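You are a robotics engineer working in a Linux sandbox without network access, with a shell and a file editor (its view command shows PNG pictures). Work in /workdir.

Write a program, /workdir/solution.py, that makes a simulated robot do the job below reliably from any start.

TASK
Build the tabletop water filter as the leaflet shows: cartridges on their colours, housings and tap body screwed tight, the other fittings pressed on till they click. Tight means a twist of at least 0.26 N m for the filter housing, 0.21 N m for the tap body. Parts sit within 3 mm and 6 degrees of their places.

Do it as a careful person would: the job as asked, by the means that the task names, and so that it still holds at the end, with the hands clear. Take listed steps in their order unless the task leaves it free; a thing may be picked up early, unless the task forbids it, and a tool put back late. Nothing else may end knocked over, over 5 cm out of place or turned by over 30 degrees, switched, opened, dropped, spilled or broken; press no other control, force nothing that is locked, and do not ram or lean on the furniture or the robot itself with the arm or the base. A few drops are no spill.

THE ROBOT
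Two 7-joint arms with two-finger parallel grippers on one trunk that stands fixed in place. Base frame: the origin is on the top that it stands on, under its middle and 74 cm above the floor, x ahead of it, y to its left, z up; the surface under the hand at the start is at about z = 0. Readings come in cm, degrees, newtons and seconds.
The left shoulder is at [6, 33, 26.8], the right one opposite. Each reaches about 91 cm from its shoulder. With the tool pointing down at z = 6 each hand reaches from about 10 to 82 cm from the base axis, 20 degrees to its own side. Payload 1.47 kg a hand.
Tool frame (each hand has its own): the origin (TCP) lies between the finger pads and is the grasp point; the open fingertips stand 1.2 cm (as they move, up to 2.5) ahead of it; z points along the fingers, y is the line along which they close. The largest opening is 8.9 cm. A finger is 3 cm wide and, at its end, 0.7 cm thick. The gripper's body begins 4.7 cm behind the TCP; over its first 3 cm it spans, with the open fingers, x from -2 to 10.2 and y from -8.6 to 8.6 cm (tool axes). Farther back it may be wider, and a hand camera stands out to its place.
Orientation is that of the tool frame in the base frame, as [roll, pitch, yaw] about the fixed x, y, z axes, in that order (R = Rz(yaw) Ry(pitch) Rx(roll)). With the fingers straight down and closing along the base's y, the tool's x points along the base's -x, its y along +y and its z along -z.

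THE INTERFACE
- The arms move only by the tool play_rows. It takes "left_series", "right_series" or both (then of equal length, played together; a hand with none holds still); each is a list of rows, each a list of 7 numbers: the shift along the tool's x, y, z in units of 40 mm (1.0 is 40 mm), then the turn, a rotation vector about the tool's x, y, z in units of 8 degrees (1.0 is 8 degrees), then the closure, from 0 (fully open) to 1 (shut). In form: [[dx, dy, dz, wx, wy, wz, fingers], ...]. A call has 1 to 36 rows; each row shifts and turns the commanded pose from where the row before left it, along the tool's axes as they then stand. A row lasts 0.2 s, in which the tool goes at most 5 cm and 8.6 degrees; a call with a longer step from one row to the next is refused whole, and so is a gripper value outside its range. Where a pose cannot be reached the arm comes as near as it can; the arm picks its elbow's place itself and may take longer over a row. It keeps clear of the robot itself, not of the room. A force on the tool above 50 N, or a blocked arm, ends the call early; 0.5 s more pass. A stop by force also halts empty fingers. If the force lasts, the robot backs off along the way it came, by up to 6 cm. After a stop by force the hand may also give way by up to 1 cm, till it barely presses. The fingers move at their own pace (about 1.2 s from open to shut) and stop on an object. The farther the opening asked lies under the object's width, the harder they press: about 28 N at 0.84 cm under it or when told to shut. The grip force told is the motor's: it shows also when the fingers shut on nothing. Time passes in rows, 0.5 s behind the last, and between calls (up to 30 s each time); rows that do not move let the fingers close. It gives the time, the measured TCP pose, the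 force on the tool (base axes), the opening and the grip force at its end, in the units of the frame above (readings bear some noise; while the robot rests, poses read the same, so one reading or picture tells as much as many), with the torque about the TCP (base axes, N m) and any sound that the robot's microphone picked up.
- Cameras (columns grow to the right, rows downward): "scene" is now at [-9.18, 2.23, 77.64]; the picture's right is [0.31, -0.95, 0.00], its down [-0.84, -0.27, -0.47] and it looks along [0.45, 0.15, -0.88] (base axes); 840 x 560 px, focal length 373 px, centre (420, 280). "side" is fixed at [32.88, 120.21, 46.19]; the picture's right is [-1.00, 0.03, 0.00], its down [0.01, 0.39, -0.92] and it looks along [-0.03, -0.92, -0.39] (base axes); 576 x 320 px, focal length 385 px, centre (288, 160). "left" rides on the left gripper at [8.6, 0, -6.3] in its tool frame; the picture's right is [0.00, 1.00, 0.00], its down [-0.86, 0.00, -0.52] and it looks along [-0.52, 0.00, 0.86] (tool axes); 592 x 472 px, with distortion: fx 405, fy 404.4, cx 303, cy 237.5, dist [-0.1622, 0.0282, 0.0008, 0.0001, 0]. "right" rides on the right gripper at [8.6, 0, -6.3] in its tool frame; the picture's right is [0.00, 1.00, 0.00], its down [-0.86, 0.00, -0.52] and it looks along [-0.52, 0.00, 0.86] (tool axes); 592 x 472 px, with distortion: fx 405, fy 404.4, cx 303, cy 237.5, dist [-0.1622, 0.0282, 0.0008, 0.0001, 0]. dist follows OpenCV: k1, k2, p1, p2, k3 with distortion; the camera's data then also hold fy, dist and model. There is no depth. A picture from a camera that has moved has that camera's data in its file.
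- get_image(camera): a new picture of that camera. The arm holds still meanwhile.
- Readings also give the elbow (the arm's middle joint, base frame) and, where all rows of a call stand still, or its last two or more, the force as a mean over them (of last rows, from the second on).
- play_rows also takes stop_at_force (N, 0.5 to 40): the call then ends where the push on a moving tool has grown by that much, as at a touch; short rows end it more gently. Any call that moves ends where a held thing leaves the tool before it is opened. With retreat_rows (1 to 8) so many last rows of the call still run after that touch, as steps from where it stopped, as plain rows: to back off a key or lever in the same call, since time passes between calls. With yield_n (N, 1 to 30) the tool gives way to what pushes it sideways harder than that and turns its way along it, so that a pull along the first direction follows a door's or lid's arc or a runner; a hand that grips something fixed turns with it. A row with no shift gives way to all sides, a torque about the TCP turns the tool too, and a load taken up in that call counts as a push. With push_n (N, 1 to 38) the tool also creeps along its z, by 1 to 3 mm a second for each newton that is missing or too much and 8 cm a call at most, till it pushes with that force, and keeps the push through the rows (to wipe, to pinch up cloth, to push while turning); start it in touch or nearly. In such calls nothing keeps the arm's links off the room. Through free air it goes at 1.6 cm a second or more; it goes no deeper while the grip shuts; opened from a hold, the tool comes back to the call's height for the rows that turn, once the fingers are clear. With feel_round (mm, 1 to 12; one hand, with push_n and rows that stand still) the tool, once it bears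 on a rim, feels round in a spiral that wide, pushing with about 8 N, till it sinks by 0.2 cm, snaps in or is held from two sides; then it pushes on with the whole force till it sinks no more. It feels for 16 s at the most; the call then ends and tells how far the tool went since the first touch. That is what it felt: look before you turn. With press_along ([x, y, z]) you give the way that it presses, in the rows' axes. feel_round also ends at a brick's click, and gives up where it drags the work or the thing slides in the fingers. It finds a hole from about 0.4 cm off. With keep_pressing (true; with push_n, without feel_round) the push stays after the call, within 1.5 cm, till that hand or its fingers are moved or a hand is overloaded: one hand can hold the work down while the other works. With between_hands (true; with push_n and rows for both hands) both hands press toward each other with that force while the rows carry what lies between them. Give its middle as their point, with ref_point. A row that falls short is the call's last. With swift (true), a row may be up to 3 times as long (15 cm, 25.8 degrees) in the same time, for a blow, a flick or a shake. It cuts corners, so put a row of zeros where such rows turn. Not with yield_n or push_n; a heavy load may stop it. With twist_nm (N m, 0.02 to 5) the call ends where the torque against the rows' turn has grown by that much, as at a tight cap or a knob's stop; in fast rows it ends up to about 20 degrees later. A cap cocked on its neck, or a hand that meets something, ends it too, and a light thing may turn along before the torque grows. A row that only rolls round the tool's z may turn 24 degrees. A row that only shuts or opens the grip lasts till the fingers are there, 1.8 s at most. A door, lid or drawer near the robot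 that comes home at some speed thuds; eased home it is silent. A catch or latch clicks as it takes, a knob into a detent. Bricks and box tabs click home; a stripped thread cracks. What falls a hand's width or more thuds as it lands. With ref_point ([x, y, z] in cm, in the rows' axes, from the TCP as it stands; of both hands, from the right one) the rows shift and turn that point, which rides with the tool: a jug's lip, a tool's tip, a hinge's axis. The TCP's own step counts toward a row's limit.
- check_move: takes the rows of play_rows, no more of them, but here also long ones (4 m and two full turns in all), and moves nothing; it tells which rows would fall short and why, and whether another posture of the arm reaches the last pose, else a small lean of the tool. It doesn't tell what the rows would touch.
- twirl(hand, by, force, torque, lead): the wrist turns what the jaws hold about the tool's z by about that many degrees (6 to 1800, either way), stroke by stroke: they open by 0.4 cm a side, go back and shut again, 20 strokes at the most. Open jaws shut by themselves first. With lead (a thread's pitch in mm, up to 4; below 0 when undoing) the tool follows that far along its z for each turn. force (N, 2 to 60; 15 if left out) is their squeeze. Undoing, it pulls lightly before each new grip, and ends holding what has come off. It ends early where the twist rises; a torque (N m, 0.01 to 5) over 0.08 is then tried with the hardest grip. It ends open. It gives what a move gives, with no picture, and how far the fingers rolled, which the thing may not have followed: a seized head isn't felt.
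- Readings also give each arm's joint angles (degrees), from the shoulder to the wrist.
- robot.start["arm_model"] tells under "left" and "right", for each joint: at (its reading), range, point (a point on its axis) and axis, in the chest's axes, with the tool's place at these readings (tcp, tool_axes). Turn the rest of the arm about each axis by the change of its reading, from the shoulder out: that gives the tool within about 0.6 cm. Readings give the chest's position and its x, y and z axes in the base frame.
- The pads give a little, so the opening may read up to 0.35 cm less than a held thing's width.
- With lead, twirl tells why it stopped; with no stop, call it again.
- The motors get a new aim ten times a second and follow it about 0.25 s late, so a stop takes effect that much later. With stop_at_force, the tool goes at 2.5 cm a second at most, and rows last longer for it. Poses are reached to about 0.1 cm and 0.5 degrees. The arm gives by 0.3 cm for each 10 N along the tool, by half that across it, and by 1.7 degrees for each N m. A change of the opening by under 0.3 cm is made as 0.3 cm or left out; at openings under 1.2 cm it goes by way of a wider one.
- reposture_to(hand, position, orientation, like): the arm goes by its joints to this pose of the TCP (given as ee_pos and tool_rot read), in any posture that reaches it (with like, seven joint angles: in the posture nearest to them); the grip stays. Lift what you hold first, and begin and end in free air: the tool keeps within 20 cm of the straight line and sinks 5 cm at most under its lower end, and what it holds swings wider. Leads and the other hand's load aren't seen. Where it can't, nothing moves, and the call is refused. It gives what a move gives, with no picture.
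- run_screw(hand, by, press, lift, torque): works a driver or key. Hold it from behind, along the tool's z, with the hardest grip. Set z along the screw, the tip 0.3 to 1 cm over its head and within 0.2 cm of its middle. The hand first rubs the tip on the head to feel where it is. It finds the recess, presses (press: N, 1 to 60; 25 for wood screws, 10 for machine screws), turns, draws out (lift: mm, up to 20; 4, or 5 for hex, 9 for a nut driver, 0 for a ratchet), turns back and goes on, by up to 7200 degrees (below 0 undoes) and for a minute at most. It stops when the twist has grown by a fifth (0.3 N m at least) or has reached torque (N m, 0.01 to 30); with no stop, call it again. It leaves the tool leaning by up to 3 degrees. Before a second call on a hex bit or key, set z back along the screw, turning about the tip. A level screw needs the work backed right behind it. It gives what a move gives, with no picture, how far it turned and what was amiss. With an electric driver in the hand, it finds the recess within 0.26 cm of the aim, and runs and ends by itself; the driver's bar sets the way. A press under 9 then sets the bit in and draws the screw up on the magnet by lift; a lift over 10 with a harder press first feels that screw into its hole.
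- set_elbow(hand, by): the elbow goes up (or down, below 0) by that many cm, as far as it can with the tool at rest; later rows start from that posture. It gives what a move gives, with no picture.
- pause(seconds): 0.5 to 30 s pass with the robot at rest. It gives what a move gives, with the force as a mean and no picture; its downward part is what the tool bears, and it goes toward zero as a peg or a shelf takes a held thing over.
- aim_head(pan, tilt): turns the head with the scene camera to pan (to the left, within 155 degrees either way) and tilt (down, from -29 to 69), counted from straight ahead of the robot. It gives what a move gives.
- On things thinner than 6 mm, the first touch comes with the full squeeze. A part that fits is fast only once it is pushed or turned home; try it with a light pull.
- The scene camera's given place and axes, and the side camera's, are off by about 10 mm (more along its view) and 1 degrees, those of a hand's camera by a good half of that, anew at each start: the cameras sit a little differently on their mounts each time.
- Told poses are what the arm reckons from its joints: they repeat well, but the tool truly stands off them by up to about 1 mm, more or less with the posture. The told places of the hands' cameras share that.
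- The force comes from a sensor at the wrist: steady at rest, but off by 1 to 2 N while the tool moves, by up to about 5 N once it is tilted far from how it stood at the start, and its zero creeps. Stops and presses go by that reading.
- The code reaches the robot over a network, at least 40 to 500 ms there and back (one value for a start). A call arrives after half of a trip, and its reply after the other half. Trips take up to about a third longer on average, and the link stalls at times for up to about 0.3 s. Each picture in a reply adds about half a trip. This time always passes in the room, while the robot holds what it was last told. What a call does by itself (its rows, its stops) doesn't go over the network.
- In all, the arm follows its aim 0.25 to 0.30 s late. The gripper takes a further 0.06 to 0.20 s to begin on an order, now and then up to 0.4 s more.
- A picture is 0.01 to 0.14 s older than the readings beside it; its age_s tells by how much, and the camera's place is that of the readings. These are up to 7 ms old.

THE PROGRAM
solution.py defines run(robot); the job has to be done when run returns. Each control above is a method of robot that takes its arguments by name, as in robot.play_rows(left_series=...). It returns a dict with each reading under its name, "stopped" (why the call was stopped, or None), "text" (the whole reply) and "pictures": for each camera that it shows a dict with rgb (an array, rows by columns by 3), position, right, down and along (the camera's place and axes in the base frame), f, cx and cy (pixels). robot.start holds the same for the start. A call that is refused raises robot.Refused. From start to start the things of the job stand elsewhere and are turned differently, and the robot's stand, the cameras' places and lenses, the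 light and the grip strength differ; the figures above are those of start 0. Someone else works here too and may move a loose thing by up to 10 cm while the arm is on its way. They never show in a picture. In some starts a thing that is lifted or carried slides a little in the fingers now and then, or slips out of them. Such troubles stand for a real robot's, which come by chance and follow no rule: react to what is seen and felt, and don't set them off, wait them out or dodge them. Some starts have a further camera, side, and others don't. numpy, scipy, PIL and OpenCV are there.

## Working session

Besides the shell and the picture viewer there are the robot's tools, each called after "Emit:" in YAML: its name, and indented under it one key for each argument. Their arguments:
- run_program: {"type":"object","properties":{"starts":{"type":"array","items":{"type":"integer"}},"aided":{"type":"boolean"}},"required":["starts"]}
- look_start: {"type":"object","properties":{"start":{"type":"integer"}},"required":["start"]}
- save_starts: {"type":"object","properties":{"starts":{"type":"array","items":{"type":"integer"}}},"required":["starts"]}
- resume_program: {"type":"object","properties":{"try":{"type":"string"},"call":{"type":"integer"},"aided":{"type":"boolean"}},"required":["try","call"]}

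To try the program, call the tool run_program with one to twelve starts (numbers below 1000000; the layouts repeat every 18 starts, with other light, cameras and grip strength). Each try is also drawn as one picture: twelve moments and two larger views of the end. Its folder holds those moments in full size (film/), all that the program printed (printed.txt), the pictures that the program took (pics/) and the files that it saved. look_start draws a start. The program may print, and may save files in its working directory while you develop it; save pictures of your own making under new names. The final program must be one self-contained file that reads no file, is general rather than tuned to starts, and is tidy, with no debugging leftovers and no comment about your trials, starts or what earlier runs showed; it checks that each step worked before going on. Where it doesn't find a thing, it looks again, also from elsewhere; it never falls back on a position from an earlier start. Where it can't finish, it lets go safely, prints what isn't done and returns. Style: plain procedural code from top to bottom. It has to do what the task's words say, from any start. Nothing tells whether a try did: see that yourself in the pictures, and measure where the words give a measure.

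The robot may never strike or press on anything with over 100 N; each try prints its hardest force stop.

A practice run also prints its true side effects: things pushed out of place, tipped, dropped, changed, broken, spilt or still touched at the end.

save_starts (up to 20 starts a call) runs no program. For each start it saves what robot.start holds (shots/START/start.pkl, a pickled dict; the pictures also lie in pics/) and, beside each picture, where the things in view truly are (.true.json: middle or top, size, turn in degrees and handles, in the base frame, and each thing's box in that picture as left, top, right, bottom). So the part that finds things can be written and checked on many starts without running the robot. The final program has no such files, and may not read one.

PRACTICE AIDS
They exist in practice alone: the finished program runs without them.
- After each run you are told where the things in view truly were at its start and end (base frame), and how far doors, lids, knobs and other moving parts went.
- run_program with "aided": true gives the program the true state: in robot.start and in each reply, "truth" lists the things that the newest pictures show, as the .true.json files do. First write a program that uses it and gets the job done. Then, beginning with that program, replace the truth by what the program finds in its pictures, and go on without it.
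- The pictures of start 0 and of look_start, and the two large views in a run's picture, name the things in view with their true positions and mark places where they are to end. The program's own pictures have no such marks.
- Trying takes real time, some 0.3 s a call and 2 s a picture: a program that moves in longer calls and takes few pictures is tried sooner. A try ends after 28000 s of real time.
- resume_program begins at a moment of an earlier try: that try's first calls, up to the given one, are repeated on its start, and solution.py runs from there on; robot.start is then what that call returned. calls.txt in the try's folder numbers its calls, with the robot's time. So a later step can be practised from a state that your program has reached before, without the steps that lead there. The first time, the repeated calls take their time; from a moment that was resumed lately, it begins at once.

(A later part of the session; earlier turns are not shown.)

```bash
cd /workdir; cat src/40_shapes.py src/50_see.py
```

```text
# ---------------------------------------------------------------- the shapes of things
# A solid is (colour, corner points, core line); a shape is a set of convex solids.

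def rod(colour, start, end, radius, end_radius=None, sides=36):
    start, end = np.array(start, float), np.array(end, float)
    axis = (end - start) / np.linalg.norm(end - start)
    across = np.cross(axis, (0, 1, 0) if abs(axis[1]) < 0.9 else (1, 0, 0))
    across /= np.linalg.norm(across)
    angles = np.arange(sides)[:, None] * 2 * np.pi / sides
    circle = np.cos(angles) * across + np.sin(angles) * np.cross(axis, across)
    return colour, np.vstack([start + radius * circle, end + (end_radius or radius) * circle]), (start, end)


def lathe(*sections, at=(0, 0)):
    """Upright round solids, each given as (colour, bottom, top, radius[, radius at the top])."""
    return [rod(colour, (*at, bottom), (*at, top), *radii) for colour, bottom, top, *radii in sections]


def block(colour, low, high):
    corners = np.array([(x, y, z) for x in (low[0], high[0]) for y in (low[1], high[1]) for z in (low[2], high[2])], float)
    middle, half = corners.mean(axis=0), np.ptp(corners, axis=0) / 2
    along = np.where(half == half.max(), half - np.median(half), 0)
    return colour, corners, (middle - along, middle + along)


def hoop(colour, inner, outer, bottom, top, at=(0, 0), count=12):
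    solids = []
    for k in range(count):
        rays = np.array([heading(360 * (k + part) / count) for part in np.linspace(0, 1, 4)])
        corners = np.vstack([rays * radius + (*at, z) for radius in (inner, outer) for z in (bottom, top)])
        solids.append((colour, corners, (corners[0], corners[3])))
    return solids


def frame(colour, length, width, wall, bottom, top, at=(0, 0)):
    (x, y), a, b = at, length / 2, width / 2
    return ([block(colour, (x - a, y + k, bottom), (x + a, y + k + wall, top)) for k in (-b, b - wall)]
            + [block(colour, (x + k, y - b, bottom), (x + k + wall, y + b, top)) for k in (-a, a - wall)])


def beneath(solid, depth):
    """The solid, to be drawn before whatever stands on it."""
    return solid[0], solid[1], (np.array([0.0, 0.0, -depth]), np.array([0.0, 0.0, -depth - 1]))


def shape(solids):
    points = np.vstack([solid[1] for solid in solids])
    ends = np.cumsum([len(solid[1]) for solid in solids])
    middle = (points.min(axis=0) + points.max(axis=0)) / 2
    return {"points": points, "spans": list(zip(np.r_[0, ends[:-1]], ends)), "middle": middle,
            "colours": [solid[0] for solid in solids], "cores": np.array([solid[2] for solid in solids], float),
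            "radius": np.linalg.norm(points - middle, axis=1).max()}


def cartridge_shape(colour, pleats):
    return shape(lathe(("hole", -0.01, 0, 0.65), (colour, 0, 1.4, 1.9), (pleats, 1.4, 7.6, 1.8),
                       (colour, 7.6, 9.2, 1.9), ("hole", 9.2, 9.21, 0.65)))


def elbow_shape(colour):
    return shape(lathe(("hole", -0.01, 0, 0.55), (colour, 0, 3.1, 0.9), (colour, 3.1, 3.4, 0.9, 0.65))
                 + [rod(colour, (0, -0.6, 2.5), (0, -1.9, 2.5), 0.7), rod("white", (0, -1.9, 2.5), (0, -2.2, 2.5), 0.6)])


def spout_shape():
    bend = [(3.35 - 3.35 * np.cos(a), 0, 6.85 + 3.35 * np.sin(a)) for a in np.radians(np.arange(0, 181, 15))]
    path = [(0, 0, 2.6)] + bend + [(6.7, 0, 6.15)]
    return shape(lathe(("chrome", 0, 2.2, 0.95), ("chrome", 2.2, 2.6, 0.95, 0.6))
                 + [rod("chrome", a, b, 0.6, sides=16) for a, b in zip(path, path[1:])]
                 + lathe(("black", 5.1, 6.15, 0.65), at=(6.7, 0)))


TOP = 3.8  # height of the base's deck
SOCKETS = {"yellow": (-11.9, 3.3), "black": (-3.4, 3.3), "green": (5.1, 3.3)}
STUBS = {"red": (-13.9, -4.2), "orange": (-9.4, -4.2), "grey": (-4.4, -4.2), "blue": (0.6, -4.2), "pink": (12.93, 3.3)}
STUD, WELL_FRAME = (5.6, -4.2), (12.3, -4.02)
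PEGS = [(4.0, 8.55), (-9.0, 8.55), (-9.0, -0.4), (-9.55, -8.4), (-4.05, -8.4)]  # on the right tray; the first bears the spout


def base_shape():
    solids = [beneath(block("deck", (-16.4, -7.7, 0), (16.6, 7.3, TOP - 0.05)), 200)]
    for colour, at in STUBS.items():
        solids += [beneath(lathe((colour, TOP, TOP + 0.02, 1.19), at=at)[0], 100)]
        solids += lathe(("white", TOP, TOP + 1.2, 0.5), ("white", TOP + 1.2, TOP + 1.32, 0.5, 0.4), at=at)
    for colour, (x, y) in SOCKETS.items():
        solids += [beneath(block(colour, (x - 2.98, -0.94, TOP), (x + 2.98, 0.14, TOP + 0.02)), 100),
                   beneath(lathe((colour, TOP, TOP + 0.05, 2.1), at=(x, y))[0], 100)]
        solids += hoop("white", 2.1, 2.34, TOP, TOP + 1.3, (x, y))
        solids += lathe((colour, TOP, TOP + 2.15, 0.6), (colour, TOP + 2.15, TOP + 2.35, 0.6, 0.4), at=(x, y))
    return shape(solids + lathe(("yellow", TOP, TOP + 1.55, 0.58), at=STUD)
                 + frame("deck", 7.4, 6.4, 0.3, TOP, TOP + 0.5, WELL_FRAME))


def tray_shape(fittings):
    corners = np.array([(*(heading(a)[:2] * 1.3 + np.sign(heading(a)[:2]) * 11.35), z)
                        for a in np.arange(5, 360, 10) for z in (0, 0.5)])
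    rim = [beneath(solid, 100) for solid in frame("tray", 25.1, 25.1, 0.4, 0.5, 0.8)]
    return shape([beneath(("tray", corners, None), 200)] + rim + fittings)


def finger_shape(width):
    tip, solids = fingertip(width) - 0.2, []
    for side in (-1, 1):
        for colour, back, thick, ahead in (("finger", 3.8, 0.72, 0), ("deck", 7.0, 1.1, 0.9), ("deck", 9.0, 3.5, 4.5)):
            inner, outer = sorted((side * width / 2, side * (width / 2 + thick)))
            solids.append(block(colour, (-1.45, inner, tip - back), (1.45, outer, tip - ahead)))
    return shape(solids)


SHAPES = {
    "base": base_shape(),
    "ring tray": tray_shape([block("tray", (-11.8, y - 0.25, 0.5), (11.8, y + 0.25, 1.2)) for y in (-10.05, -7.65)]),
    "peg tray": tray_shape([block("tray", (6.45, y - 0.25, 0.5), (11.05, y + 0.25, 1.2)) for y in (-9.7, -8.1)]
                           + lathe(("grey", 0.5, 5.55, 0.69), at=(10.7, 8.55))
                           + [lathe(("grey", 0.5, 1.55, 0.48), at=at)[0] for at in PEGS]),
    "ring": shape(hoop("red", 2.49, 2.8, 0, 0.42, count=24)),
    "yellow cartridge": cartridge_shape("yellow", "pleats"),
    "black cartridge": cartridge_shape("black", "black"),
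    "green cartridge": cartridge_shape("green", "pleats"),
    "housing": shape(lathe(("blue", 0, 1.35, 2.78), ("clear", 1.35, 7.3, 2.7), ("blue", 7.3, 9.65, 2.8),
                           ("blue", 9.65, 10.2, 2.8, 2.1))),
    "drip well": shape(frame("grey", 6.6, 5.6, 0.3, 0, 1.7) + frame("rim", 6.55, 5.55, 0.25, 1.7, 1.78)
                       + [beneath(block("grey", (-3.3, -2.8, 0), (3.3, 2.8, 0.2)), 50)]),
    "tap washer": shape(lathe(("black", 0, 0.6, 1.9), ("hole", 0.6, 0.61, 0.68))),
    "mineral cartridge": shape(lathe(("hole", -0.01, 0, 0.52), ("pink", 0, 2.4, 1.6), ("white", 2.4, 6.4, 1.61),
                                     ("pink", 6.4, 7.8, 1.6), ("pink", 7.8, 8.4, 1.6, 1.07))),
    "drip grid": shape([beneath(block("black", (-2.9, -2.4, 0), (2.9, 2.4, 1.2)), 50)]
                       + lathe(("black", 1.2, 2.55, 0.65), ("rim", 2.55, 2.56, 0.6), at=(2.1, 0))
                       + [beneath(block("hole", (x - 0.15, -2.0, 1.19), (x + 0.15, 2.0, 1.2)), 25)
                          for x in np.arange(-2.35, 2.4, 0.67)]),
    "tap body": shape(lathe(("hole", -0.01, 0, 0.7), ("chrome", 0, 4.6, 1.4), ("chrome", 4.6, 5.0, 1.4, 1.0),
                            ("yellow", 5.0, 6.3, 0.5))),
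    "flow knob": shape(lathe(("hole", -0.01, 0, 0.52), ("blue", 0, 2.0, 1.4), ("blue", 2.0, 2.2, 1.4, 1.15))),
    "gauge": shape(lathe(("hole", -0.01, 0, 0.52), ("yellow", 0, 1.8, 0.88), ("chrome", 1.8, 3.38, 2.0),
                         ("white", 3.38, 3.4, 1.88))),
    "orange elbow": elbow_shape("orange"),
    "red elbow": elbow_shape("red"),
    "spout": spout_shape(),
}

# ---------------------------------------------------------------- seeing

WIDTH, HEIGHT = 720, 560  # of a picture without its distortion
MOUNT = np.array([[0, -0.8558, -0.5173, 8.62], [1, 0, 0, 0], [0, -0.5173, 0.8558, -6.35], [0, 0, 0, 1]])

COLOURS = {  # hue, saturation, its spread along and across, brightness, its spread as a logarithm
    "red": (1, 0.62, 0.16, 0.06, 0.50, 0.6), "orange": (24, 0.80, 0.10, 0.05, 0.58, 0.6),
    "yellow": (43, 0.78, 0.14, 0.06, 0.52, 0.7), "green": (141, 0.54, 0.14, 0.07, 0.35, 0.8),
    "blue": (220, 0.65, 0.14, 0.06, 0.42, 0.8), "pink": (-21, 0.44, 0.09, 0.05, 0.52, 0.6),
    "wood": (31, 0.46, 0.10, 0.04, 0.48, 0.5), "tray": (214, 0.14, 0.045, 0.035, 0.32, 0.4),
    "black": (20, 0.05, 0.14, 0.10, 0.12, 0.55), "grey": (20, 0.01, 0.06, 0.04, 0.33, 0.35),
    "white": (30, 0.04, 0.08, 0.05, 0.74, 0.28)}
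CONTRAST = {"black": -1, "hole": -1, "finger": -1, "white": 1, "rim": 1}  # darker or lighter than what is beside it


def colour_shares(pixels):
    """For pixels (..., 3), the chance of each of COLOURS (..., 11)."""
    red, green, blue = np.moveaxis(np.asarray(pixels, np.float32), -1, 0)[..., None]
    value = np.maximum(np.maximum(red, green), blue) + 3
    a, b = (red - (green + blue) / 2) / value, (green - blue) * 0.866 / value
    stretch = (value - 3 - np.minimum(np.minimum(red, green), blue)) / value / (np.hypot(a, b) + 1e-6)
    a, b = a * stretch, b * stretch
    hue, saturation, along, across, light, spread = np.array(list(COLOURS.values()), np.float32).T
    cos, sin = np.cos(np.radians(hue)), np.sin(np.radians(hue))
    miss = (((a * cos + b * sin - saturation) / along) ** 2 + ((b * cos - a * sin) / across) ** 2
            + ((np.log(value / 255) - np.log(light)) / spread) ** 2)
    chance = (1 + miss / 8) ** -4
    return chance / (chance.sum(axis=-1, keepdims=True) + 0.02)


def make_view(hand, picture):
    lens = np.array([[picture["f"], 0, picture["cx"]], [0, picture["fy"], picture["cy"]], [0, 0, 1]])
    pinhole = np.array([[picture["f"], 0, WIDTH / 2], [0, picture["f"], HEIGHT / 2], [0, 0, 1]])
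    x, y = cv2.initUndistortRectifyMap(lens, np.array(picture["dist"]), None, pinhole, (WIDTH, HEIGHT), cv2.CV_32FC1)
    rows, columns = picture["rgb"].shape[:2]
    image = cv2.GaussianBlur(cv2.remap(picture["rgb"], x, y, cv2.INTER_CUBIC, borderMode=cv2.BORDER_REPLICATE), (0, 0), 0.6)
    eye = shift(*picture["position"])
    eye[:3, :3] = Rotation.from_matrix(np.array([picture["right"], picture["down"], picture["along"]]).T).as_matrix()
    return {"hand": hand, "told": eye @ inverse(MOUNT), "read": read_pose(hand), "opening": opening(hand),
            "focal": picture["f"], "image": image, "filled": (x > 3) & (x < columns - 4) & (y > 3) & (y < rows - 4)}


def look(hand):
    view = make_view(hand, S["robot"].get_image(camera=hand)["pictures"][hand])
    S["views"] = S["views"][-19:] + [view]
    S["fine"][hand] = tool_of(view)
    return view


def tool_of(view):
    """The tool's pose at a picture: the camera's told place is finer than the reading, but has a steady bias."""
    bias = S[view["hand"]]["bias"]
    pose = bias @ view["told"]
    pose[:3, 3] = view["told"][:3, 3] + bias[:3, 3]
    return pose


def camera(view):
    return tool_of(view) @ S[view["hand"]]["mount"]


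def before(view, pose):
    """The pose in the camera's own frame."""
    return inverse(camera(view)) @ pose


def project(view, seen, points):
    """The pixels of a thing's points, given the thing's pose in the camera's frame."""
    points = carry(seen, points)
    return points[..., :2] / np.maximum(points[..., 2:], 0.5) * view["focal"] + (WIDTH / 2, HEIGHT / 2)


def on_level(view, pixels, height):
    """Where the pixels' rays meet a level plane."""
    eye = camera(view)
    rays = np.c_[(pixels - (WIDTH / 2, HEIGHT / 2)) / view["focal"], np.ones(len(pixels))] @ eye[:3, :3].T
    return eye[:3, 3] + rays * ((height - eye[2, 3]) / np.minimum(rays[:, 2:], -1e-3))


def pick(image, pixels):
    spots = np.round(pixels).astype(int)
    return image[np.clip(spots[..., 1], 0, image.shape[0] - 1), np.clip(spots[..., 0], 0, image.shape[1] - 1)]


def middle(form, pose):
    return carry(pose, form["middle"])


def in_sight(view, form, pose):
    seen = before(view, pose)
    depth = middle(form, seen)[2]
    off = np.abs(project(view, seen, form["middle"]) - (WIDTH / 2, HEIGHT / 2)) - (WIDTH / 2, HEIGHT / 2)
    return depth > 2 and off.max() < form["radius"] * view["focal"] / depth


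def paint(mask, view, form, seen, value):
    pixels = np.clip(project(view, seen, form["points"]), -3000, 3000).astype(np.int32)
    for first, last in form["spans"]:
        cv2.fillConvexPoly(mask, cv2.convexHull(pixels[first:last]), value)


def open_part(view, hiders=(), fingers=True):
    """The pixels that show neither the fingers nor any of the hiders (shape, pose)."""
    hidden = np.zeros((HEIGHT, WIDTH), np.uint8)
    if fingers:
        paint(hidden, view, finger_shape(view["opening"]), inverse(S[view["hand"]]["mount"]), 1)
        hidden = cv2.dilate(hidden, np.ones((S[view["hand"]]["finger margin"],) * 2, np.uint8))
    for form, pose in hiders:
        if in_sight(view, form, pose):
            paint(hidden, view, form, before(view, pose), 1)
    return view["filled"] & (cv2.dilate(hidden, np.ones((5, 5), np.uint8)) == 0)


def outline(view, form, seen, most=300):
    """Points on a shape's visible edges, their outward normals in the picture and the colours inside of them."""
    pixels = np.clip(project(view, seen, form["points"]), -3000, 3000).astype(np.float32)
    eye, start, run = inverse(seen)[:3, 3], form["cores"][:, 0], form["cores"][:, 1] - form["cores"][:, 0]
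    part = np.clip(((eye - start) * run).sum(axis=1) / ((run ** 2).sum(axis=1) + 1e-9), 0.002, 0.998)
    distance = np.linalg.norm(start + part[:, None] * run - eye, axis=1)
    labels, sides = np.zeros((HEIGHT, WIDTH), np.uint8), []
    for k in np.argsort(-distance):
        first, last = form["spans"][k]
        hull = cv2.convexHull(pixels[first:last], returnPoints=False).ravel() + first
        cv2.fillConvexPoly(labels, (pixels[hull] * 16).astype(np.int32), int(k + 1), shift=4)
        sides.append((hull, np.append(hull[1:], hull[0]), np.full(len(hull), k)))
    tail, head, solid = np.hstack(sides)
    step = pixels[head] - pixels[tail]
    length = np.linalg.norm(step, axis=1) + 1e-6
    total = np.cumsum(length)
    along = np.arange(0, total[-1], max(1.5, total[-1] / 12 / most))
    side = np.searchsorted(total, along)
    part = (1 - (total[side] - along) / length[side])[:, None]
    normals = step[side, ::-1] * (1, -1) / length[side, None]
    spots, solid = pixels[tail[side]] + part * step[side], solid[side]
    colours = np.array([""] + form["colours"])
    inner, outer = pick(labels, spots - 1.4 * normals), pick(labels, spots + 1.8 * normals)
    keep = np.flatnonzero((inner == solid + 1) & (colours[inner] != colours[outer]) & (colours[inner] != "deck")
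                          & (np.r_[np.inf, distance][outer] > distance[solid]) & pick(view["filled"], spots))
    keep = keep[np.linspace(0, len(keep) - 1, min(most, len(keep))).astype(int)]
    points = form["points"][tail[side]] * (1 - part) + form["points"][head[side]] * part
    return points[keep], normals[keep], colours[inner[keep]]


def edges(view, spots, normals, colours, reach):
    """Along each normal: where edges lie and how well each suits the colour inside of it."""
    steps = np.arange(-reach - 2, reach + 2.5)
    lines = (spots[:, None] + steps[:, None] * normals[:, None]).astype(np.float32)
    beside = (normals[:, None, ::-1] * (0.8, -0.8)).astype(np.float32)
    samples = sum(cv2.remap(view["image"], lines + k * beside, None, cv2.INTER_LINEAR).astype(np.float32)
                  for k in (-1, 1)) * (0.5 / S[view["hand"]]["white"])
    slope = np.linalg.norm(samples[:, 2:] - samples[:, :-2], axis=2)
    left, peak, right = slope[:, :-2], slope[:, 1:-1], slope[:, 2:]
    offsets = steps[2:-2] + np.clip(0.5 * (left - right) / np.minimum(left - 2 * peak + right, -1e-6), -0.5, 0.5)
    light = samples.mean(axis=2)
    sharp = (peak / (light[:, 2:-2] + 30) / 0.16) ** 2
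    contrast = np.array([CONTRAST.get(colour, 0) for colour in colours])[:, None]
    suits = np.where(contrast * (light[:, :-4] - light[:, 4:]) < 0, 0.1, 1.0)
    for k, colour in enumerate(list(COLOURS)[:6]):
        rows = colours == colour
        if rows.any():
            share = colour_shares(samples[rows])[..., k]
            suits[rows] = np.clip(0.25 + 2 * (share[:, :-4] - share[:, 4:]), 0.1, 1)
    return offsets, ((peak >= left) & (peak > right)) * suits * sharp / (1 + sharp)


def align(items, slack, reaches):
    """Finds the changes that lay shapes on the pictures' edges.

    An item is (view, mask, shape, a function from the changes to the shape's pose in the camera's frame).
    Returns the changes, their spread, and for each item how many points were seen and how many lie on an edge.
    """
    change, stiffness = np.zeros(len(slack)), np.diag(np.asarray(slack, float) ** -2)
    spread, tally = np.array(slack, float), np.zeros((len(items), 2))
    for reach in reaches:
        found = []
        for k, (view, mask, form, seen) in enumerate(items):
            points, normals, colours = outline(view, form, seen(change), 500 if form["radius"] > 10 else 250)
            spots = project(view, seen(change), points)
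            keep = pick(mask, spots)
            if keep.sum() > 5:
                points, normals, spots = points[keep], normals[keep], spots[keep]
                moves = [((project(view, seen(change + 1e-3 * step), points) - spots) * normals).sum(axis=1) / 1e-3
                         for step in np.eye(len(slack))]
                found.append((np.array(moves).T, *edges(view, spots, normals, colours[keep], reach), np.full(len(spots), k)))
        if not found:
            break
        moves, offsets, strengths, owner = (np.concatenate(column) for column in zip(*found))
        step = np.zeros(len(slack))
        for blur in np.geomspace(reach * 0.6, max(0.7, reach * 0.2), 7):
            pull = strengths * np.exp(-0.5 * ((offsets - (moves @ step)[:, None]) / blur) ** 2)
            total = pull.sum(axis=1)
            weighted = moves.T * (total / (total + 0.2) / blur ** 2 / 8)
            aim = (pull * offsets).sum(axis=1) / (total + 1e-9)
            step = np.linalg.solve(weighted @ moves + stiffness, weighted @ aim - stiffness @ change)
        change = change + step
        spread = np.sqrt(np.diag(np.linalg.inv(weighted @ moves + stiffness)))
        support = (strengths * np.exp(-0.5 * (offsets - (moves @ step)[:, None]) ** 2 / 1.2 ** 2)).max(axis=1)
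        tally = np.array([np.bincount(owner, weights, len(items)) for weights in (None, support)]).T
    return change, spread, tally


def refine(sights, form, pose, axes, slack, reaches=(8, 4, 2)):
    """Fits one thing to the (view, mask) sights; slack is its freedom along and about the given axes.

    Returns the pose, the share of its outline that lies on edges, and the spread of the result.
    """
    def changed(change):
        return nudged(axes, change) @ inverse(axes) @ pose

    items = [(view, mask, form, lambda change, back=inverse(camera(view)): back @ changed(change)) for view, mask in sights]
    change, spread, tally = align(items, slack, reaches)
    return changed(change), tally[:, 1].sum() / (tally[:, 0].sum() + 15), spread


def calibrate(hand, views, base):
    """Finds how the camera sits on the hand, and its colour cast, from pictures of the fingers and of the base."""
    def mount(change):
        return nudged(np.eye(4), change[:6] + start) @ MOUNT

    S[hand]["bias"] = nudged(np.eye(4), np.median(
        [np.r_[view["read"][:3, 3] - view["told"][:3, 3], turn_vector(view["read"] @ inverse(view["told"]))]
         for view in views], axis=0))
    fingers = [(view, view["filled"], finger_shape(view["opening"]), lambda change: inverse(mount(change)))
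               for view in views[-4:]]
    bases = [(view, open_part(view), SHAPES["base"],
              lambda change, pose=tool_of(view): inverse(pose @ mount(change)) @ nudged(base, change[6:]))
             for view in views if in_sight(view, SHAPES["base"], base)]
    plain = {**views[-1], "image": np.max([view["image"] for view in views], axis=0)}  # the fingers alone stay dark
    guesses = []
    for offset in product((-0.6, 0, 0.6), (-0.6, 0, 0.6), (-1, 0, 1)):
        start = np.r_[MOUNT[:3, :3] @ offset, 0, 0, 0]
        change, _, tally = align([(plain, *fingers[-1][1:])], [1] * 3 + [0.01] * 3, (30, 15, 8, 4))
        guesses.append((tally[0, 1] / (tally[0, 0] + 15), start + change))
    start = max(guesses, key=lambda guess: guess[0])[1]
    change = align(bases + fingers, [0.3, 0.3, 0.3, 1, 1, 0.01, 0.8, 0.8, 0.05, 0.05, 0.05, 3], (22, 14, 10, 8, 6))[0]
    start, base = start + change[:6], nudged(base, change[6:])
    change, _, tally = align(bases + fingers, [0.3, 0.3, 0.3, 1, 1, 0.6, 0.3, 0.3, 0.05, 0.05, 0.05, 1], (6, 4, 4, 2, 2))
    S[hand]["mount"], S[hand]["finger margin"], base = mount(change), 9, nudged(base, change[6:])
    deck = np.array([(x, -2.0, TOP) for x in range(-15, 5)])
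    pixels = np.vstack([pick(view["image"], project(view, before(view, base), deck)) for view in views[-3:]]) + 1.0
    S[hand]["white"] = np.median(pixels / pixels[:, 1:2], axis=0).astype(np.float32)
    return base, tally[:len(bases), 1].sum() / (tally[:len(bases), 0].sum() + 15)
```

```bash
cd /workdir; cat src/60_find.py src/65_room.py src/75_survey.py
```

```text
# ---------------------------------------------------------------- finding things

def lying(radius, middle_height, roll=0):
    """A rest on the side, with the thing's top toward +x."""
    return shift(0, 0, radius) @ turn((0, 1, 0), 90) @ placed(0, 0, -middle_height, roll)


STANDING = np.eye(4)
LOOKS = {  # a telling colour, where on the thing it is, the size of that patch, and the ways the thing may rest
    "base": ("green", (*SOCKETS["green"], TOP), 1.2, [STANDING]),
    "housing": ("blue", (0, 0, 9), 1.5, [STANDING, lying(2.8, 5.1)]),
    "green cartridge": ("green", (0, 0, 8.6), 1.0, [STANDING, lying(1.9, 4.6)]),
    "yellow cartridge": ("yellow", (0, 0, 8.6), 1.0, [STANDING, lying(1.9, 4.6)]),
    "mineral cartridge": ("pink", (0, 0, 7.4), 0.8, [STANDING, lying(1.6, 4.2)]),
    "ring": ("red", (0, 0, 0.2), 2.1, [STANDING]),
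    "red elbow": ("red", (0, 0, 2), 0.7, [STANDING, lying(0.9, 1.7, 6), lying(0.9, 1.7, 174)]),
    "orange elbow": ("orange", (0, 0, 2), 0.7, [STANDING, lying(0.9, 1.7, 6), lying(0.9, 1.7, 174)]),
    "flow knob": ("blue", (0, 0, 1.8), 0.8, [STANDING]),
    "gauge": ("white", (0, 0, 3.4), 1.0, [STANDING]),
    "drip grid": ("black", (0, 0, 1.2), 1.5, [STANDING]),
    "black cartridge": ("black", (0, 0, 7), 1.2, [STANDING, lying(1.9, 4.6)]),
    "tap washer": ("black", (0, 0, 0.5), 1.0, [STANDING]),
    "tap body": ("yellow", (0, 0, 5.7), 0.4, [STANDING, lying(1.4, 2.5)]),
    "drip well": ("grey", (0, 0, 1.0), 2.0, [STANDING]),
    "spout": ("white", (3.35, 0, 10.2), 1.5, [STANDING]),
}
FLAT = {"base", "ring tray", "peg tray"}  # other things stand on these
ROUND = {"housing", "green cartridge", "yellow cartridge", "black cartridge", "mineral cartridge", "ring",
         "flow knob", "gauge", "tap washer", "tap body"}


def upright(pose):
    return pose[2, 2] > 0.9


def share_map(view, colour):
    """The chance of a colour all over the picture, at half its size."""
    if "shares" not in view:
        small = cv2.resize(view["image"], (WIDTH // 2, HEIGHT // 2), interpolation=cv2.INTER_AREA)
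        small = np.minimum(small / S[view["hand"]]["white"], 255).astype(int) // 4
        codes, where = np.unique(small @ (4096, 64, 1), return_inverse=True)
        table = colour_shares(np.stack([codes // 4096, codes // 64 % 64, codes % 64], axis=1) * 4 + 2)
        view["shares"] = (table * 255).astype(np.uint8), where.reshape(small.shape[:2]).astype(np.uint16)
    table, where = view["shares"]
    return table[where, list(COLOURS).index(colour)] / np.float32(255)


def hiders(view, kind, pose, things):
    """Those of the things that are nearer to the camera than this one."""
    eye = camera(view)[:3, 3]
    distance = np.linalg.norm(middle(SHAPES[kind], pose) - eye)
    return [(SHAPES[thing["kind"]], thing["pose"]) for thing in things if thing["kind"] not in FLAT
            and (kind in FLAT or np.linalg.norm(middle(SHAPES[thing["kind"]], thing["pose"]) - eye) < distance)]


def edge_maps(view, low, high):
    """For a window of the picture: the strength of its edges in eight directions."""
    window = view["image"][low[1]:high[1], low[0]:high[0]].astype(np.float32)
    dx, dy = (cv2.Sobel(window, -1, *order, scale=0.25) for order in ((1, 0), (0, 1)))
    xx, xy, yy = ((a * b).sum(axis=2) for a, b in ((dx, dx), (dx, dy), (dy, dy)))
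    sharp = (xx + yy) / ((window.mean(axis=2) + 30) * 0.16) ** 2
    strength = sharp / (1 + sharp)
    return np.array([cv2.dilate(strength * ((c * c * xx + 2 * c * s * xy + s * s * yy) / (xx + yy + 1e-3)) ** 6, None)
                     for c, s, _ in map(heading, np.arange(8) * 22.5)], np.float32)


def slide(view, mask, form, poses, reach):
    """Slides each pose's outline over the picture by up to reach pixels; returns the best score and pose of each."""
    outlines = []
    for pose in poses:
        points, normals, colours = outline(view, form, before(view, pose), 110)
        outlines.append((project(view, before(view, pose), points), normals, colours))
    every = np.vstack([spots for spots, _, _ in outlines])
    if len(every) < 20:
        return []
    low, high = (every.min(axis=0) - reach - 6).astype(int), (every.max(axis=0) + reach + 7).astype(int)
    inner_low, inner_high = np.maximum(low, 0), np.minimum(high, (WIDTH, HEIGHT))
    window = np.s_[inner_low[1]:inner_high[1], inner_low[0]:inner_high[0]]
    border = [(inner_low[k] - low[k], high[k] - inner_high[k]) for k in (1, 0)]
    strengths = np.pad(edge_maps(view, inner_low, inner_high) * mask[window], [(0, 0)] + border)
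    shown = np.pad(mask[window], border).ravel()
    names = [colour for colour in set(form["colours"]) if colour in COLOURS]
    shares = np.array([np.pad(cv2.resize(share_map(view, colour), (WIDTH, HEIGHT))[window], border) for colour in names]
                      + [np.full(strengths.shape[1:], 0.4, np.float32)]).ravel()
    stride, size, wide = max(2, int(reach / 14)), shown.size, strengths.shape[2]
    moves = np.stack(np.meshgrid(*[np.arange(-int(reach), int(reach) + 1, stride)] * 2), axis=-1).reshape(-1, 2)
    results = []
    for pose, (spots, normals, colours) in zip(poses, outlines):
        on, inside = ((np.round(spots - low - k * normals).astype(int) @ (1, wide))[:, None] + moves @ (1, wide) for k in (0, 2))
        direction = np.round(np.arctan2(normals[:, 1], normals[:, 0]) * 8 / np.pi).astype(int) % 8
        layer = np.array([names.index(colour) if colour in names else len(names) for colour in colours], int)
        suits = np.minimum(0.15 + 1.5 * shares[inside + size * layer[:, None]], 1)
        scores = (strengths.ravel()[on + size * direction[:, None]] * suits).sum(axis=0) / (
            0.7 * shown[on].sum(axis=0) + 0.3 * len(spots) + 5)
        centre = middle(form, pose)
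        pixel = project(view, before(view, pose), form["middle"]) + moves[scores.argmax()]
        results.append((scores.max(), shift(*(on_level(view, pixel[None], centre[2])[0] - centre)) @ pose))
    return results


def settle(kind, pose, views, others, reaches=(6, 3, 2), rise=0.5, lean=0.3):
    """Fits a resting thing to all views that show it; returns its pose, the fit's quality and its spread."""
    form = SHAPES[kind]
    sights = [(view, open_part(view, hiders(view, kind, pose, others))) for view in views if in_sight(view, form, pose)]
    return refine(sights, form, pose, shift(*middle(form, pose)), [1, 1, rise, lean, lean, 10], reaches)


def best_variant(kind, pose, views, others, reaches=(6, 3, 2), rise=0.5, lean=0.3):
    """Fits a thing, also in those poses that are easily mistaken for this one; returns the best quality and pose."""
    variants, centre = [pose], shift(*middle(SHAPES[kind], pose))
    if kind == "drip grid" or kind in ROUND and not upright(pose):
        variants.append(centre @ turn(UP, 180) @ inverse(centre) @ pose)
    if kind.endswith("elbow") and not upright(pose):
        variants += [pose @ turn(UP, roll) for roll in (-25, 25)]
    if kind == "drip grid":
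        variants += [variant @ shift(slot, 0, 0) for variant in variants for slot in (-0.67, 0.67)]
    fits = [settle(kind, variant, views, others, reaches, rise, lean) for variant in variants]
    pose, quality, _ = max(fits, key=lambda fit: fit[1])
    return quality, pose


def patches(kind, view, mask):
    """Where the picture shows patches of a thing's telling colour: (strength, pixel) pairs."""
    colour, _, size, _ = LOOKS[kind]
    blur = size * view["focal"] / 2 / (camera(view)[2, 3] * 1.1)
    share = cv2.GaussianBlur(share_map(view, colour) * mask[::2, ::2], (0, 0), blur)
    span = 2 * int(blur) + 3
    rows, columns = np.nonzero((share >= cv2.dilate(share, np.ones((span, span), np.uint8))) & (share > 0.025))
    return [(share[row, column], np.array([column, row]) * 2.0) for row, column in zip(rows, columns)]


def search(kind, views, others, count=1):
    """Looks for things of a kind that are not among the others; returns (quality, pose) of the best ones."""
    form, (_, key, size, rests) = SHAPES[kind], LOOKS[kind]
    known = [(SHAPES[thing["kind"]], thing["pose"]) for thing in others if thing["kind"] not in TRAYS]
    leads = []
    for view in views:
        for strength, pixel in patches(kind, view, open_part(view, known)):
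            if any(on_ground(S["table"], on_level(view, pixel[None], height)[0]) for height in (1, key[2])):
                leads.append((strength / (1 + np.linalg.norm(pixel - (WIDTH / 2, HEIGHT / 2)) / 600), view, pixel))
    found = []
    for _, view, pixel in sorted(leads, key=lambda lead: -lead[0])[:14 * count]:
        sure = [{"kind": kind, "pose": pose} for quality, pose in found if quality > 0.55]
        if len(sure) >= count:
            break
        if not pick(open_part(view, [(form, thing["pose"]) for thing in sure], False), pixel):
            continue
        ground = {"ring": 1.0, "tap washer": 1.0, "base": 0.0}.get(kind, 0.25)
        results = []
        for rest in rests:
            step = 360 if kind in ROUND and upright(rest) else 6 if kind == "base" else 12
            poses = [placed(0, 0, ground, yaw) @ rest for yaw in range(0, 360, step)]
            spot = on_level(view, pixel[None], carry(poses[0], np.array(key))[2])[0]
            poses = [shift(*(spot - carry(pose, np.array(key)))) @ pose for pose in poses]
            reach = (1.2 + 1.2 * size) * view["focal"] / np.linalg.norm(spot - camera(view)[:3, 3])
            mask = open_part(view, hiders(view, kind, poses[0], others + sure))
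            results += sorted(slide(view, mask, form, poses, reach), key=lambda result: -result[0])[:2]
        for score, pose in sorted(results, key=lambda result: -result[0])[:3]:
            if score > 0.22:
                pose = settle(kind, pose, [view], others + sure, (5, 3), 0.01)[0]
                quality, pose = best_variant(kind, pose, views, others + sure)
                if on_ground(S["table"], middle(form, pose)):
                    found.append((quality, pose))
        found = best_apart(form, found)
    return found[:count]


def best_apart(form, found):
    """The finds from best to worst, without those that overlap a better one."""
    kept = []
    for quality, pose in sorted(found, key=lambda find: -find[0]):
        if all(np.linalg.norm(middle(form, pose) - middle(form, other)) > 4.5 for _, other in kept):
            kept.append((quality, pose))
    return kept

# ---------------------------------------------------------------- the room

GROUND = np.stack([*np.meshgrid(*(MAP_CORNER[k] + CELL * (np.arange(0, MAP_SHAPE[k], 2) + 1) for k in (0, 1)), indexing="ij"),
                   np.zeros((MAP_SHAPE[0] // 2, MAP_SHAPE[1] // 2))], axis=-1)  # the table's plane, every half cm
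TRAYS = ("ring tray", "peg tray")
FEET = ((0, 0), (6, 33), (6, -33))


def ground_share(views, colour):
    """For each spot of GROUND: the chance that one of the views shows this colour there."""
    share = np.zeros(GROUND.shape[:2], np.float32)
    for view in views:
        seen = before(view, np.eye(4))
        pixels = project(view, seen, GROUND)
        shown = pick(open_part(view), pixels) & (carry(seen, GROUND)[..., 2] > 5)
        share = np.maximum(share, shown * pick(share_map(view, colour), pixels / 2))
    return share


def best_match(values, inside, around, allowed):
    """The spot of GROUND, and its score, where values are high within one pattern and low within the other."""
    score = cv2.filter2D(values, -1, (inside / inside.sum() - around / around.sum()).astype(np.float32))
    score[~allowed] = -1
    return score.max(), GROUND[np.unravel_index(score.argmax(), score.shape)]


def learn_room(views, base):
    """Finds the table, the leaflet and the trays."""
    wood, grey = ground_share(views, "wood"), ground_share(views, "tray")
    x, y = GROUND[..., 0], GROUND[..., 1]
    _, labels, stats, _ = cv2.connectedComponentsWithStats(
        cv2.morphologyEx((wood > 0.7).astype(np.uint8), cv2.MORPH_OPEN, np.ones((5, 5), np.uint8)))
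    top = labels == 1 + stats[1:, cv2.CC_STAT_AREA].argmax()
    rows, columns = np.flatnonzero(top.sum(axis=1) > 100), np.flatnonzero(top.sum(axis=0) > 40)
    near, far, right, left = x[rows[0], 0], x[rows[-1], 0], y[0, columns[0]], y[0, columns[-1]]
    table = (x > near) & (x < far) & (y > right) & (y < left)

    u, v = np.meshgrid(np.arange(-25, 25.1, 0.5), np.arange(-25, 25.1, 0.5), indexing="ij")
    foot = (u > 0) & (u < 16) & (np.abs(v) < 21)
    _, (front, centre, _) = best_match(1 - wood, foot, (u > -2) & (u < 16) & (np.abs(v) < 23) & ~foot, table & (x > 40))
    leaflet = (x > front - 0.3) & (np.abs(y - centre) < 21.4)
    heights = np.where(leaflet, np.clip(0.6 + 1.45 * (x - front), 0, 29), 0)
    heights[(y > left + 10) | (y < right - 10)] = 15
    heights[x > max(far, front + 19) + 2] = 200
    feet = np.min([np.hypot(x - a, y - b) for a, b in FEET], axis=0) < 6.5
    heights[feet] = 1.5
    S["furniture"] = cv2.resize(heights.astype(np.float32), MAP_SHAPE[::-1], interpolation=cv2.INTER_NEAREST)
    S["table"], S["bare"] = table & ~leaflet & ~feet, top & table

    for kind, side in zip(TRAYS, (1, -1)):
        finds = []
        for yaw in range(-20, 21, 4):
            (cos, sin, _), allowed = heading(yaw), table & (side * (y - base[1, 3]) > 15)
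            size = np.maximum(np.abs(cos * u + sin * v), np.abs(cos * v - sin * u))
            score, spot = best_match(grey - wood, size < 12.6, (size > 12.7) & (size < 14.5), allowed)
            finds.append((score, placed(*spot, yaw - 90)))
        pose = settle(kind, max(finds, key=lambda find: find[0])[1], views, [], (12, 8, 4, 2), 0.01, 0.01)[0]
        S["things"].append({"kind": kind, "pose": pose})


def on_ground(mask, point):
    row, column = cells(point)
    return mask[row // 2, column // 2]


def stamp(heights, form, pose):
    """Raises the height map to hold a thing."""
    points = carry(pose, form["points"])
    spots = ((points[:, 1::-1] - MAP_CORNER[::-1]) / CELL - 0.5)
    low = np.clip(spots.min(axis=0).astype(int) - 1, 0, None)
    window = heights[low[1]:int(spots[:, 1].max()) + 3, low[0]:int(spots[:, 0].max()) + 3]
    layers = []
    for first, last in form["spans"]:
        z = points[first:last, 2]
        levels = np.linspace(z.min(), z.max(), 2 if upright(pose) else 9)
        layers += [(top, spots[first:last][z >= bottom] - low) for bottom, top in zip(levels, levels[1:])]
    patch = np.zeros(window.shape, np.float32)
    for top, corners in sorted(layers, key=lambda layer: layer[0]):
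        cv2.fillConvexPoly(patch, cv2.convexHull(np.round(corners * 16).astype(np.int32)), float(top), shift=4)
    np.maximum(window, patch, out=window)


def height_map(things):
    heights = S["furniture"].copy()
    for thing in things:
        stamp(heights, SHAPES[thing["kind"]], thing["pose"])
    return heights


def map_room(things):
    """The height map of the room with these things in it, as it is and with wider and wider margins."""
    heights = height_map(things)
    wide = widened(heights, 2)
    return {"exact": heights, "tight": widened(heights, 0.25), "near": widened(heights, 0.5),
            "roomy": widened(heights, 1.0), "wide": wide, "widest": widened(wide, 3)}


def others_than(thing):
    return [other for other in S["things"] if other is not thing]


def lowest(kind, pose):
    return carry(pose, SHAPES[kind]["points"])[:, 2].min()


def at_rest(kind, pose):
    """A fitted pose made level, and set down on what is under it, where it is nearly so."""
    centre = middle(SHAPES[kind], pose)
    if pose[2, 2] > np.cos(np.radians(4)):
        level = turn(UP, bearing(pose[:3, 0]))
    elif abs(pose[2, 2]) < 0.07 and kind in ROUND:
        level = turn(UP, bearing(pose[:3, 2])) @ lying(0, 0)
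    else:
        level = pose
    pose, grounds = shift(*(centre - middle(SHAPES[kind], level))) @ level, [0.0]
    for thing in S["things"]:
        x, y, _ = np.abs(carry(inverse(thing["pose"]), centre))
        if thing["kind"] in TRAYS and max(x, y) < 12.6:
            grounds = [0.5, 1.2] if kind in ("ring", "tap washer") else [0.5]
        if thing["kind"] == "base" and x < 16.5 and y < 7.5:
            grounds = [TOP - 0.05]
    sink = min((lowest(kind, pose) - ground for ground in grounds), key=abs)
    return raised(pose, -sink) if abs(sink) < 0.45 else pose

# ---------------------------------------------------------------- taking stock

COUNTS = {kind: 3 if kind in ("ring", "housing") else 1 for kind in LOOKS if kind != "base"}
FAIR = 0.36  # the least quality of a fit that counts as having found a thing


def lookout(hand, around, distance=40, height=40, tilt=18):
    return from_polar(hand, [SIDE[hand] * around, distance, height, 0, 0, 0]) @ turn((0, 1, 0), tilt)


def find_missing(views):
    """Looks in the views for the things whose places are not known; returns the kinds that are still missing."""
    for kind, count in COUNTS.items():
        lacking = count - sum(thing["kind"] == kind for thing in S["things"])
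        if lacking:
            finds = search(kind, views, S["things"], lacking)
            S["things"] += [{"kind": kind, "pose": at_rest(kind, pose)} for quality, pose in finds if quality > FAIR]
    return [kind for kind, count in COUNTS.items() if sum(thing["kind"] == kind for thing in S["things"]) < count]


def survey():
    """Looks over the table, calibrates both hand cameras on the base, and finds the things."""
    x = GROUND[..., 0].astype(np.float32)
    S["table"] = (x > -10) & (x < 75)
    S["furniture"] = cv2.resize(np.where(x > 74, 200, np.clip((x - 45) * 1.45, 0, 29)), MAP_SHAPE[::-1])
    S["room"] = map_room([])
    for hand, around in (("right", 110), ("left", -55), ("left", 0), ("left", 55), ("left", 110),
                         ("right", -55), ("right", 0), ("right", 55)):
        travel(hand, lookout(hand, around))
        look(hand)
    finds = search("base", S["views"], [])
    if not finds:
        raise Trouble("the filter's base was not found")
    base = finds[0][1]
    for hand in ("right", "left"):
        for yaw in (-110, 0, 110):
            travel(hand, pointing_down((*base[:2, 3], 21), bearing(base[:3, 3] - S[hand]["points"][1]) + yaw))
            look(hand)
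        base, quality = calibrate(hand, [view for view in S["views"] if view["hand"] == hand], base)
        travel(hand, lookout(hand, 50, 50, 40, 8))
        look(hand)
        park(hand)
    for view in S["views"]:
        view.pop("shares", None)
    S["base"] = {"kind": "base", "pose": base}
    S["things"] = [S["base"]]
    learn_room(S["views"], base)
    pose, quality, _ = settle("spout", S["things"][2]["pose"] @ shift(*PEGS[0], 0.5), S["views"], [], (8, 4, 2), 0.01)
    if quality > 0.3:
        S["things"].append({"kind": "spout", "pose": pose})
    find_missing(S["views"])


def look_from(places):
    """Takes a picture from each (hand, pose) that can be reached."""
    views = []
    for hand, pose in places:
        park(OTHER[hand])
        S[hand]["grip"] = FULL_OPEN
        if free_way(hand, pose):
            travel(hand, pose)
            views.append(look(hand))
    return views


def over(hand, point, yaw):
    """A place from which the hand's camera looks down on a point."""
    place = polar(hand, pointing_down(point, 0))
    return hand, from_polar(hand, [place[0], np.clip(place[1] + 4, 30, 62), 25, 0, 0, yaw])


def seek(kind, hand=None, point=None):
    """Looks for a missing thing: round the point where it was last, then all over the table from two heights."""
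    S["searches"] += 1
    S["room"] = map_room(S["things"])
    rounds = [[(who, lookout(who, around, distance, height, tilt)) for who in HANDS for around in arounds]
              for arounds, distance, height, tilt in (((-40, 0, 40, 80), 48, 30, 10), ((-70, -20, 20, 60, 120), 32, 28, 0))]
    if hand:
        rounds = [[over(hand, point, 0)], [over(hand, point + 10 * heading(yaw), yaw - 120) for yaw in (0, 120, 240)]] + rounds
    for places in rounds:
        if kind not in find_missing(look_from(places)):
            return
```

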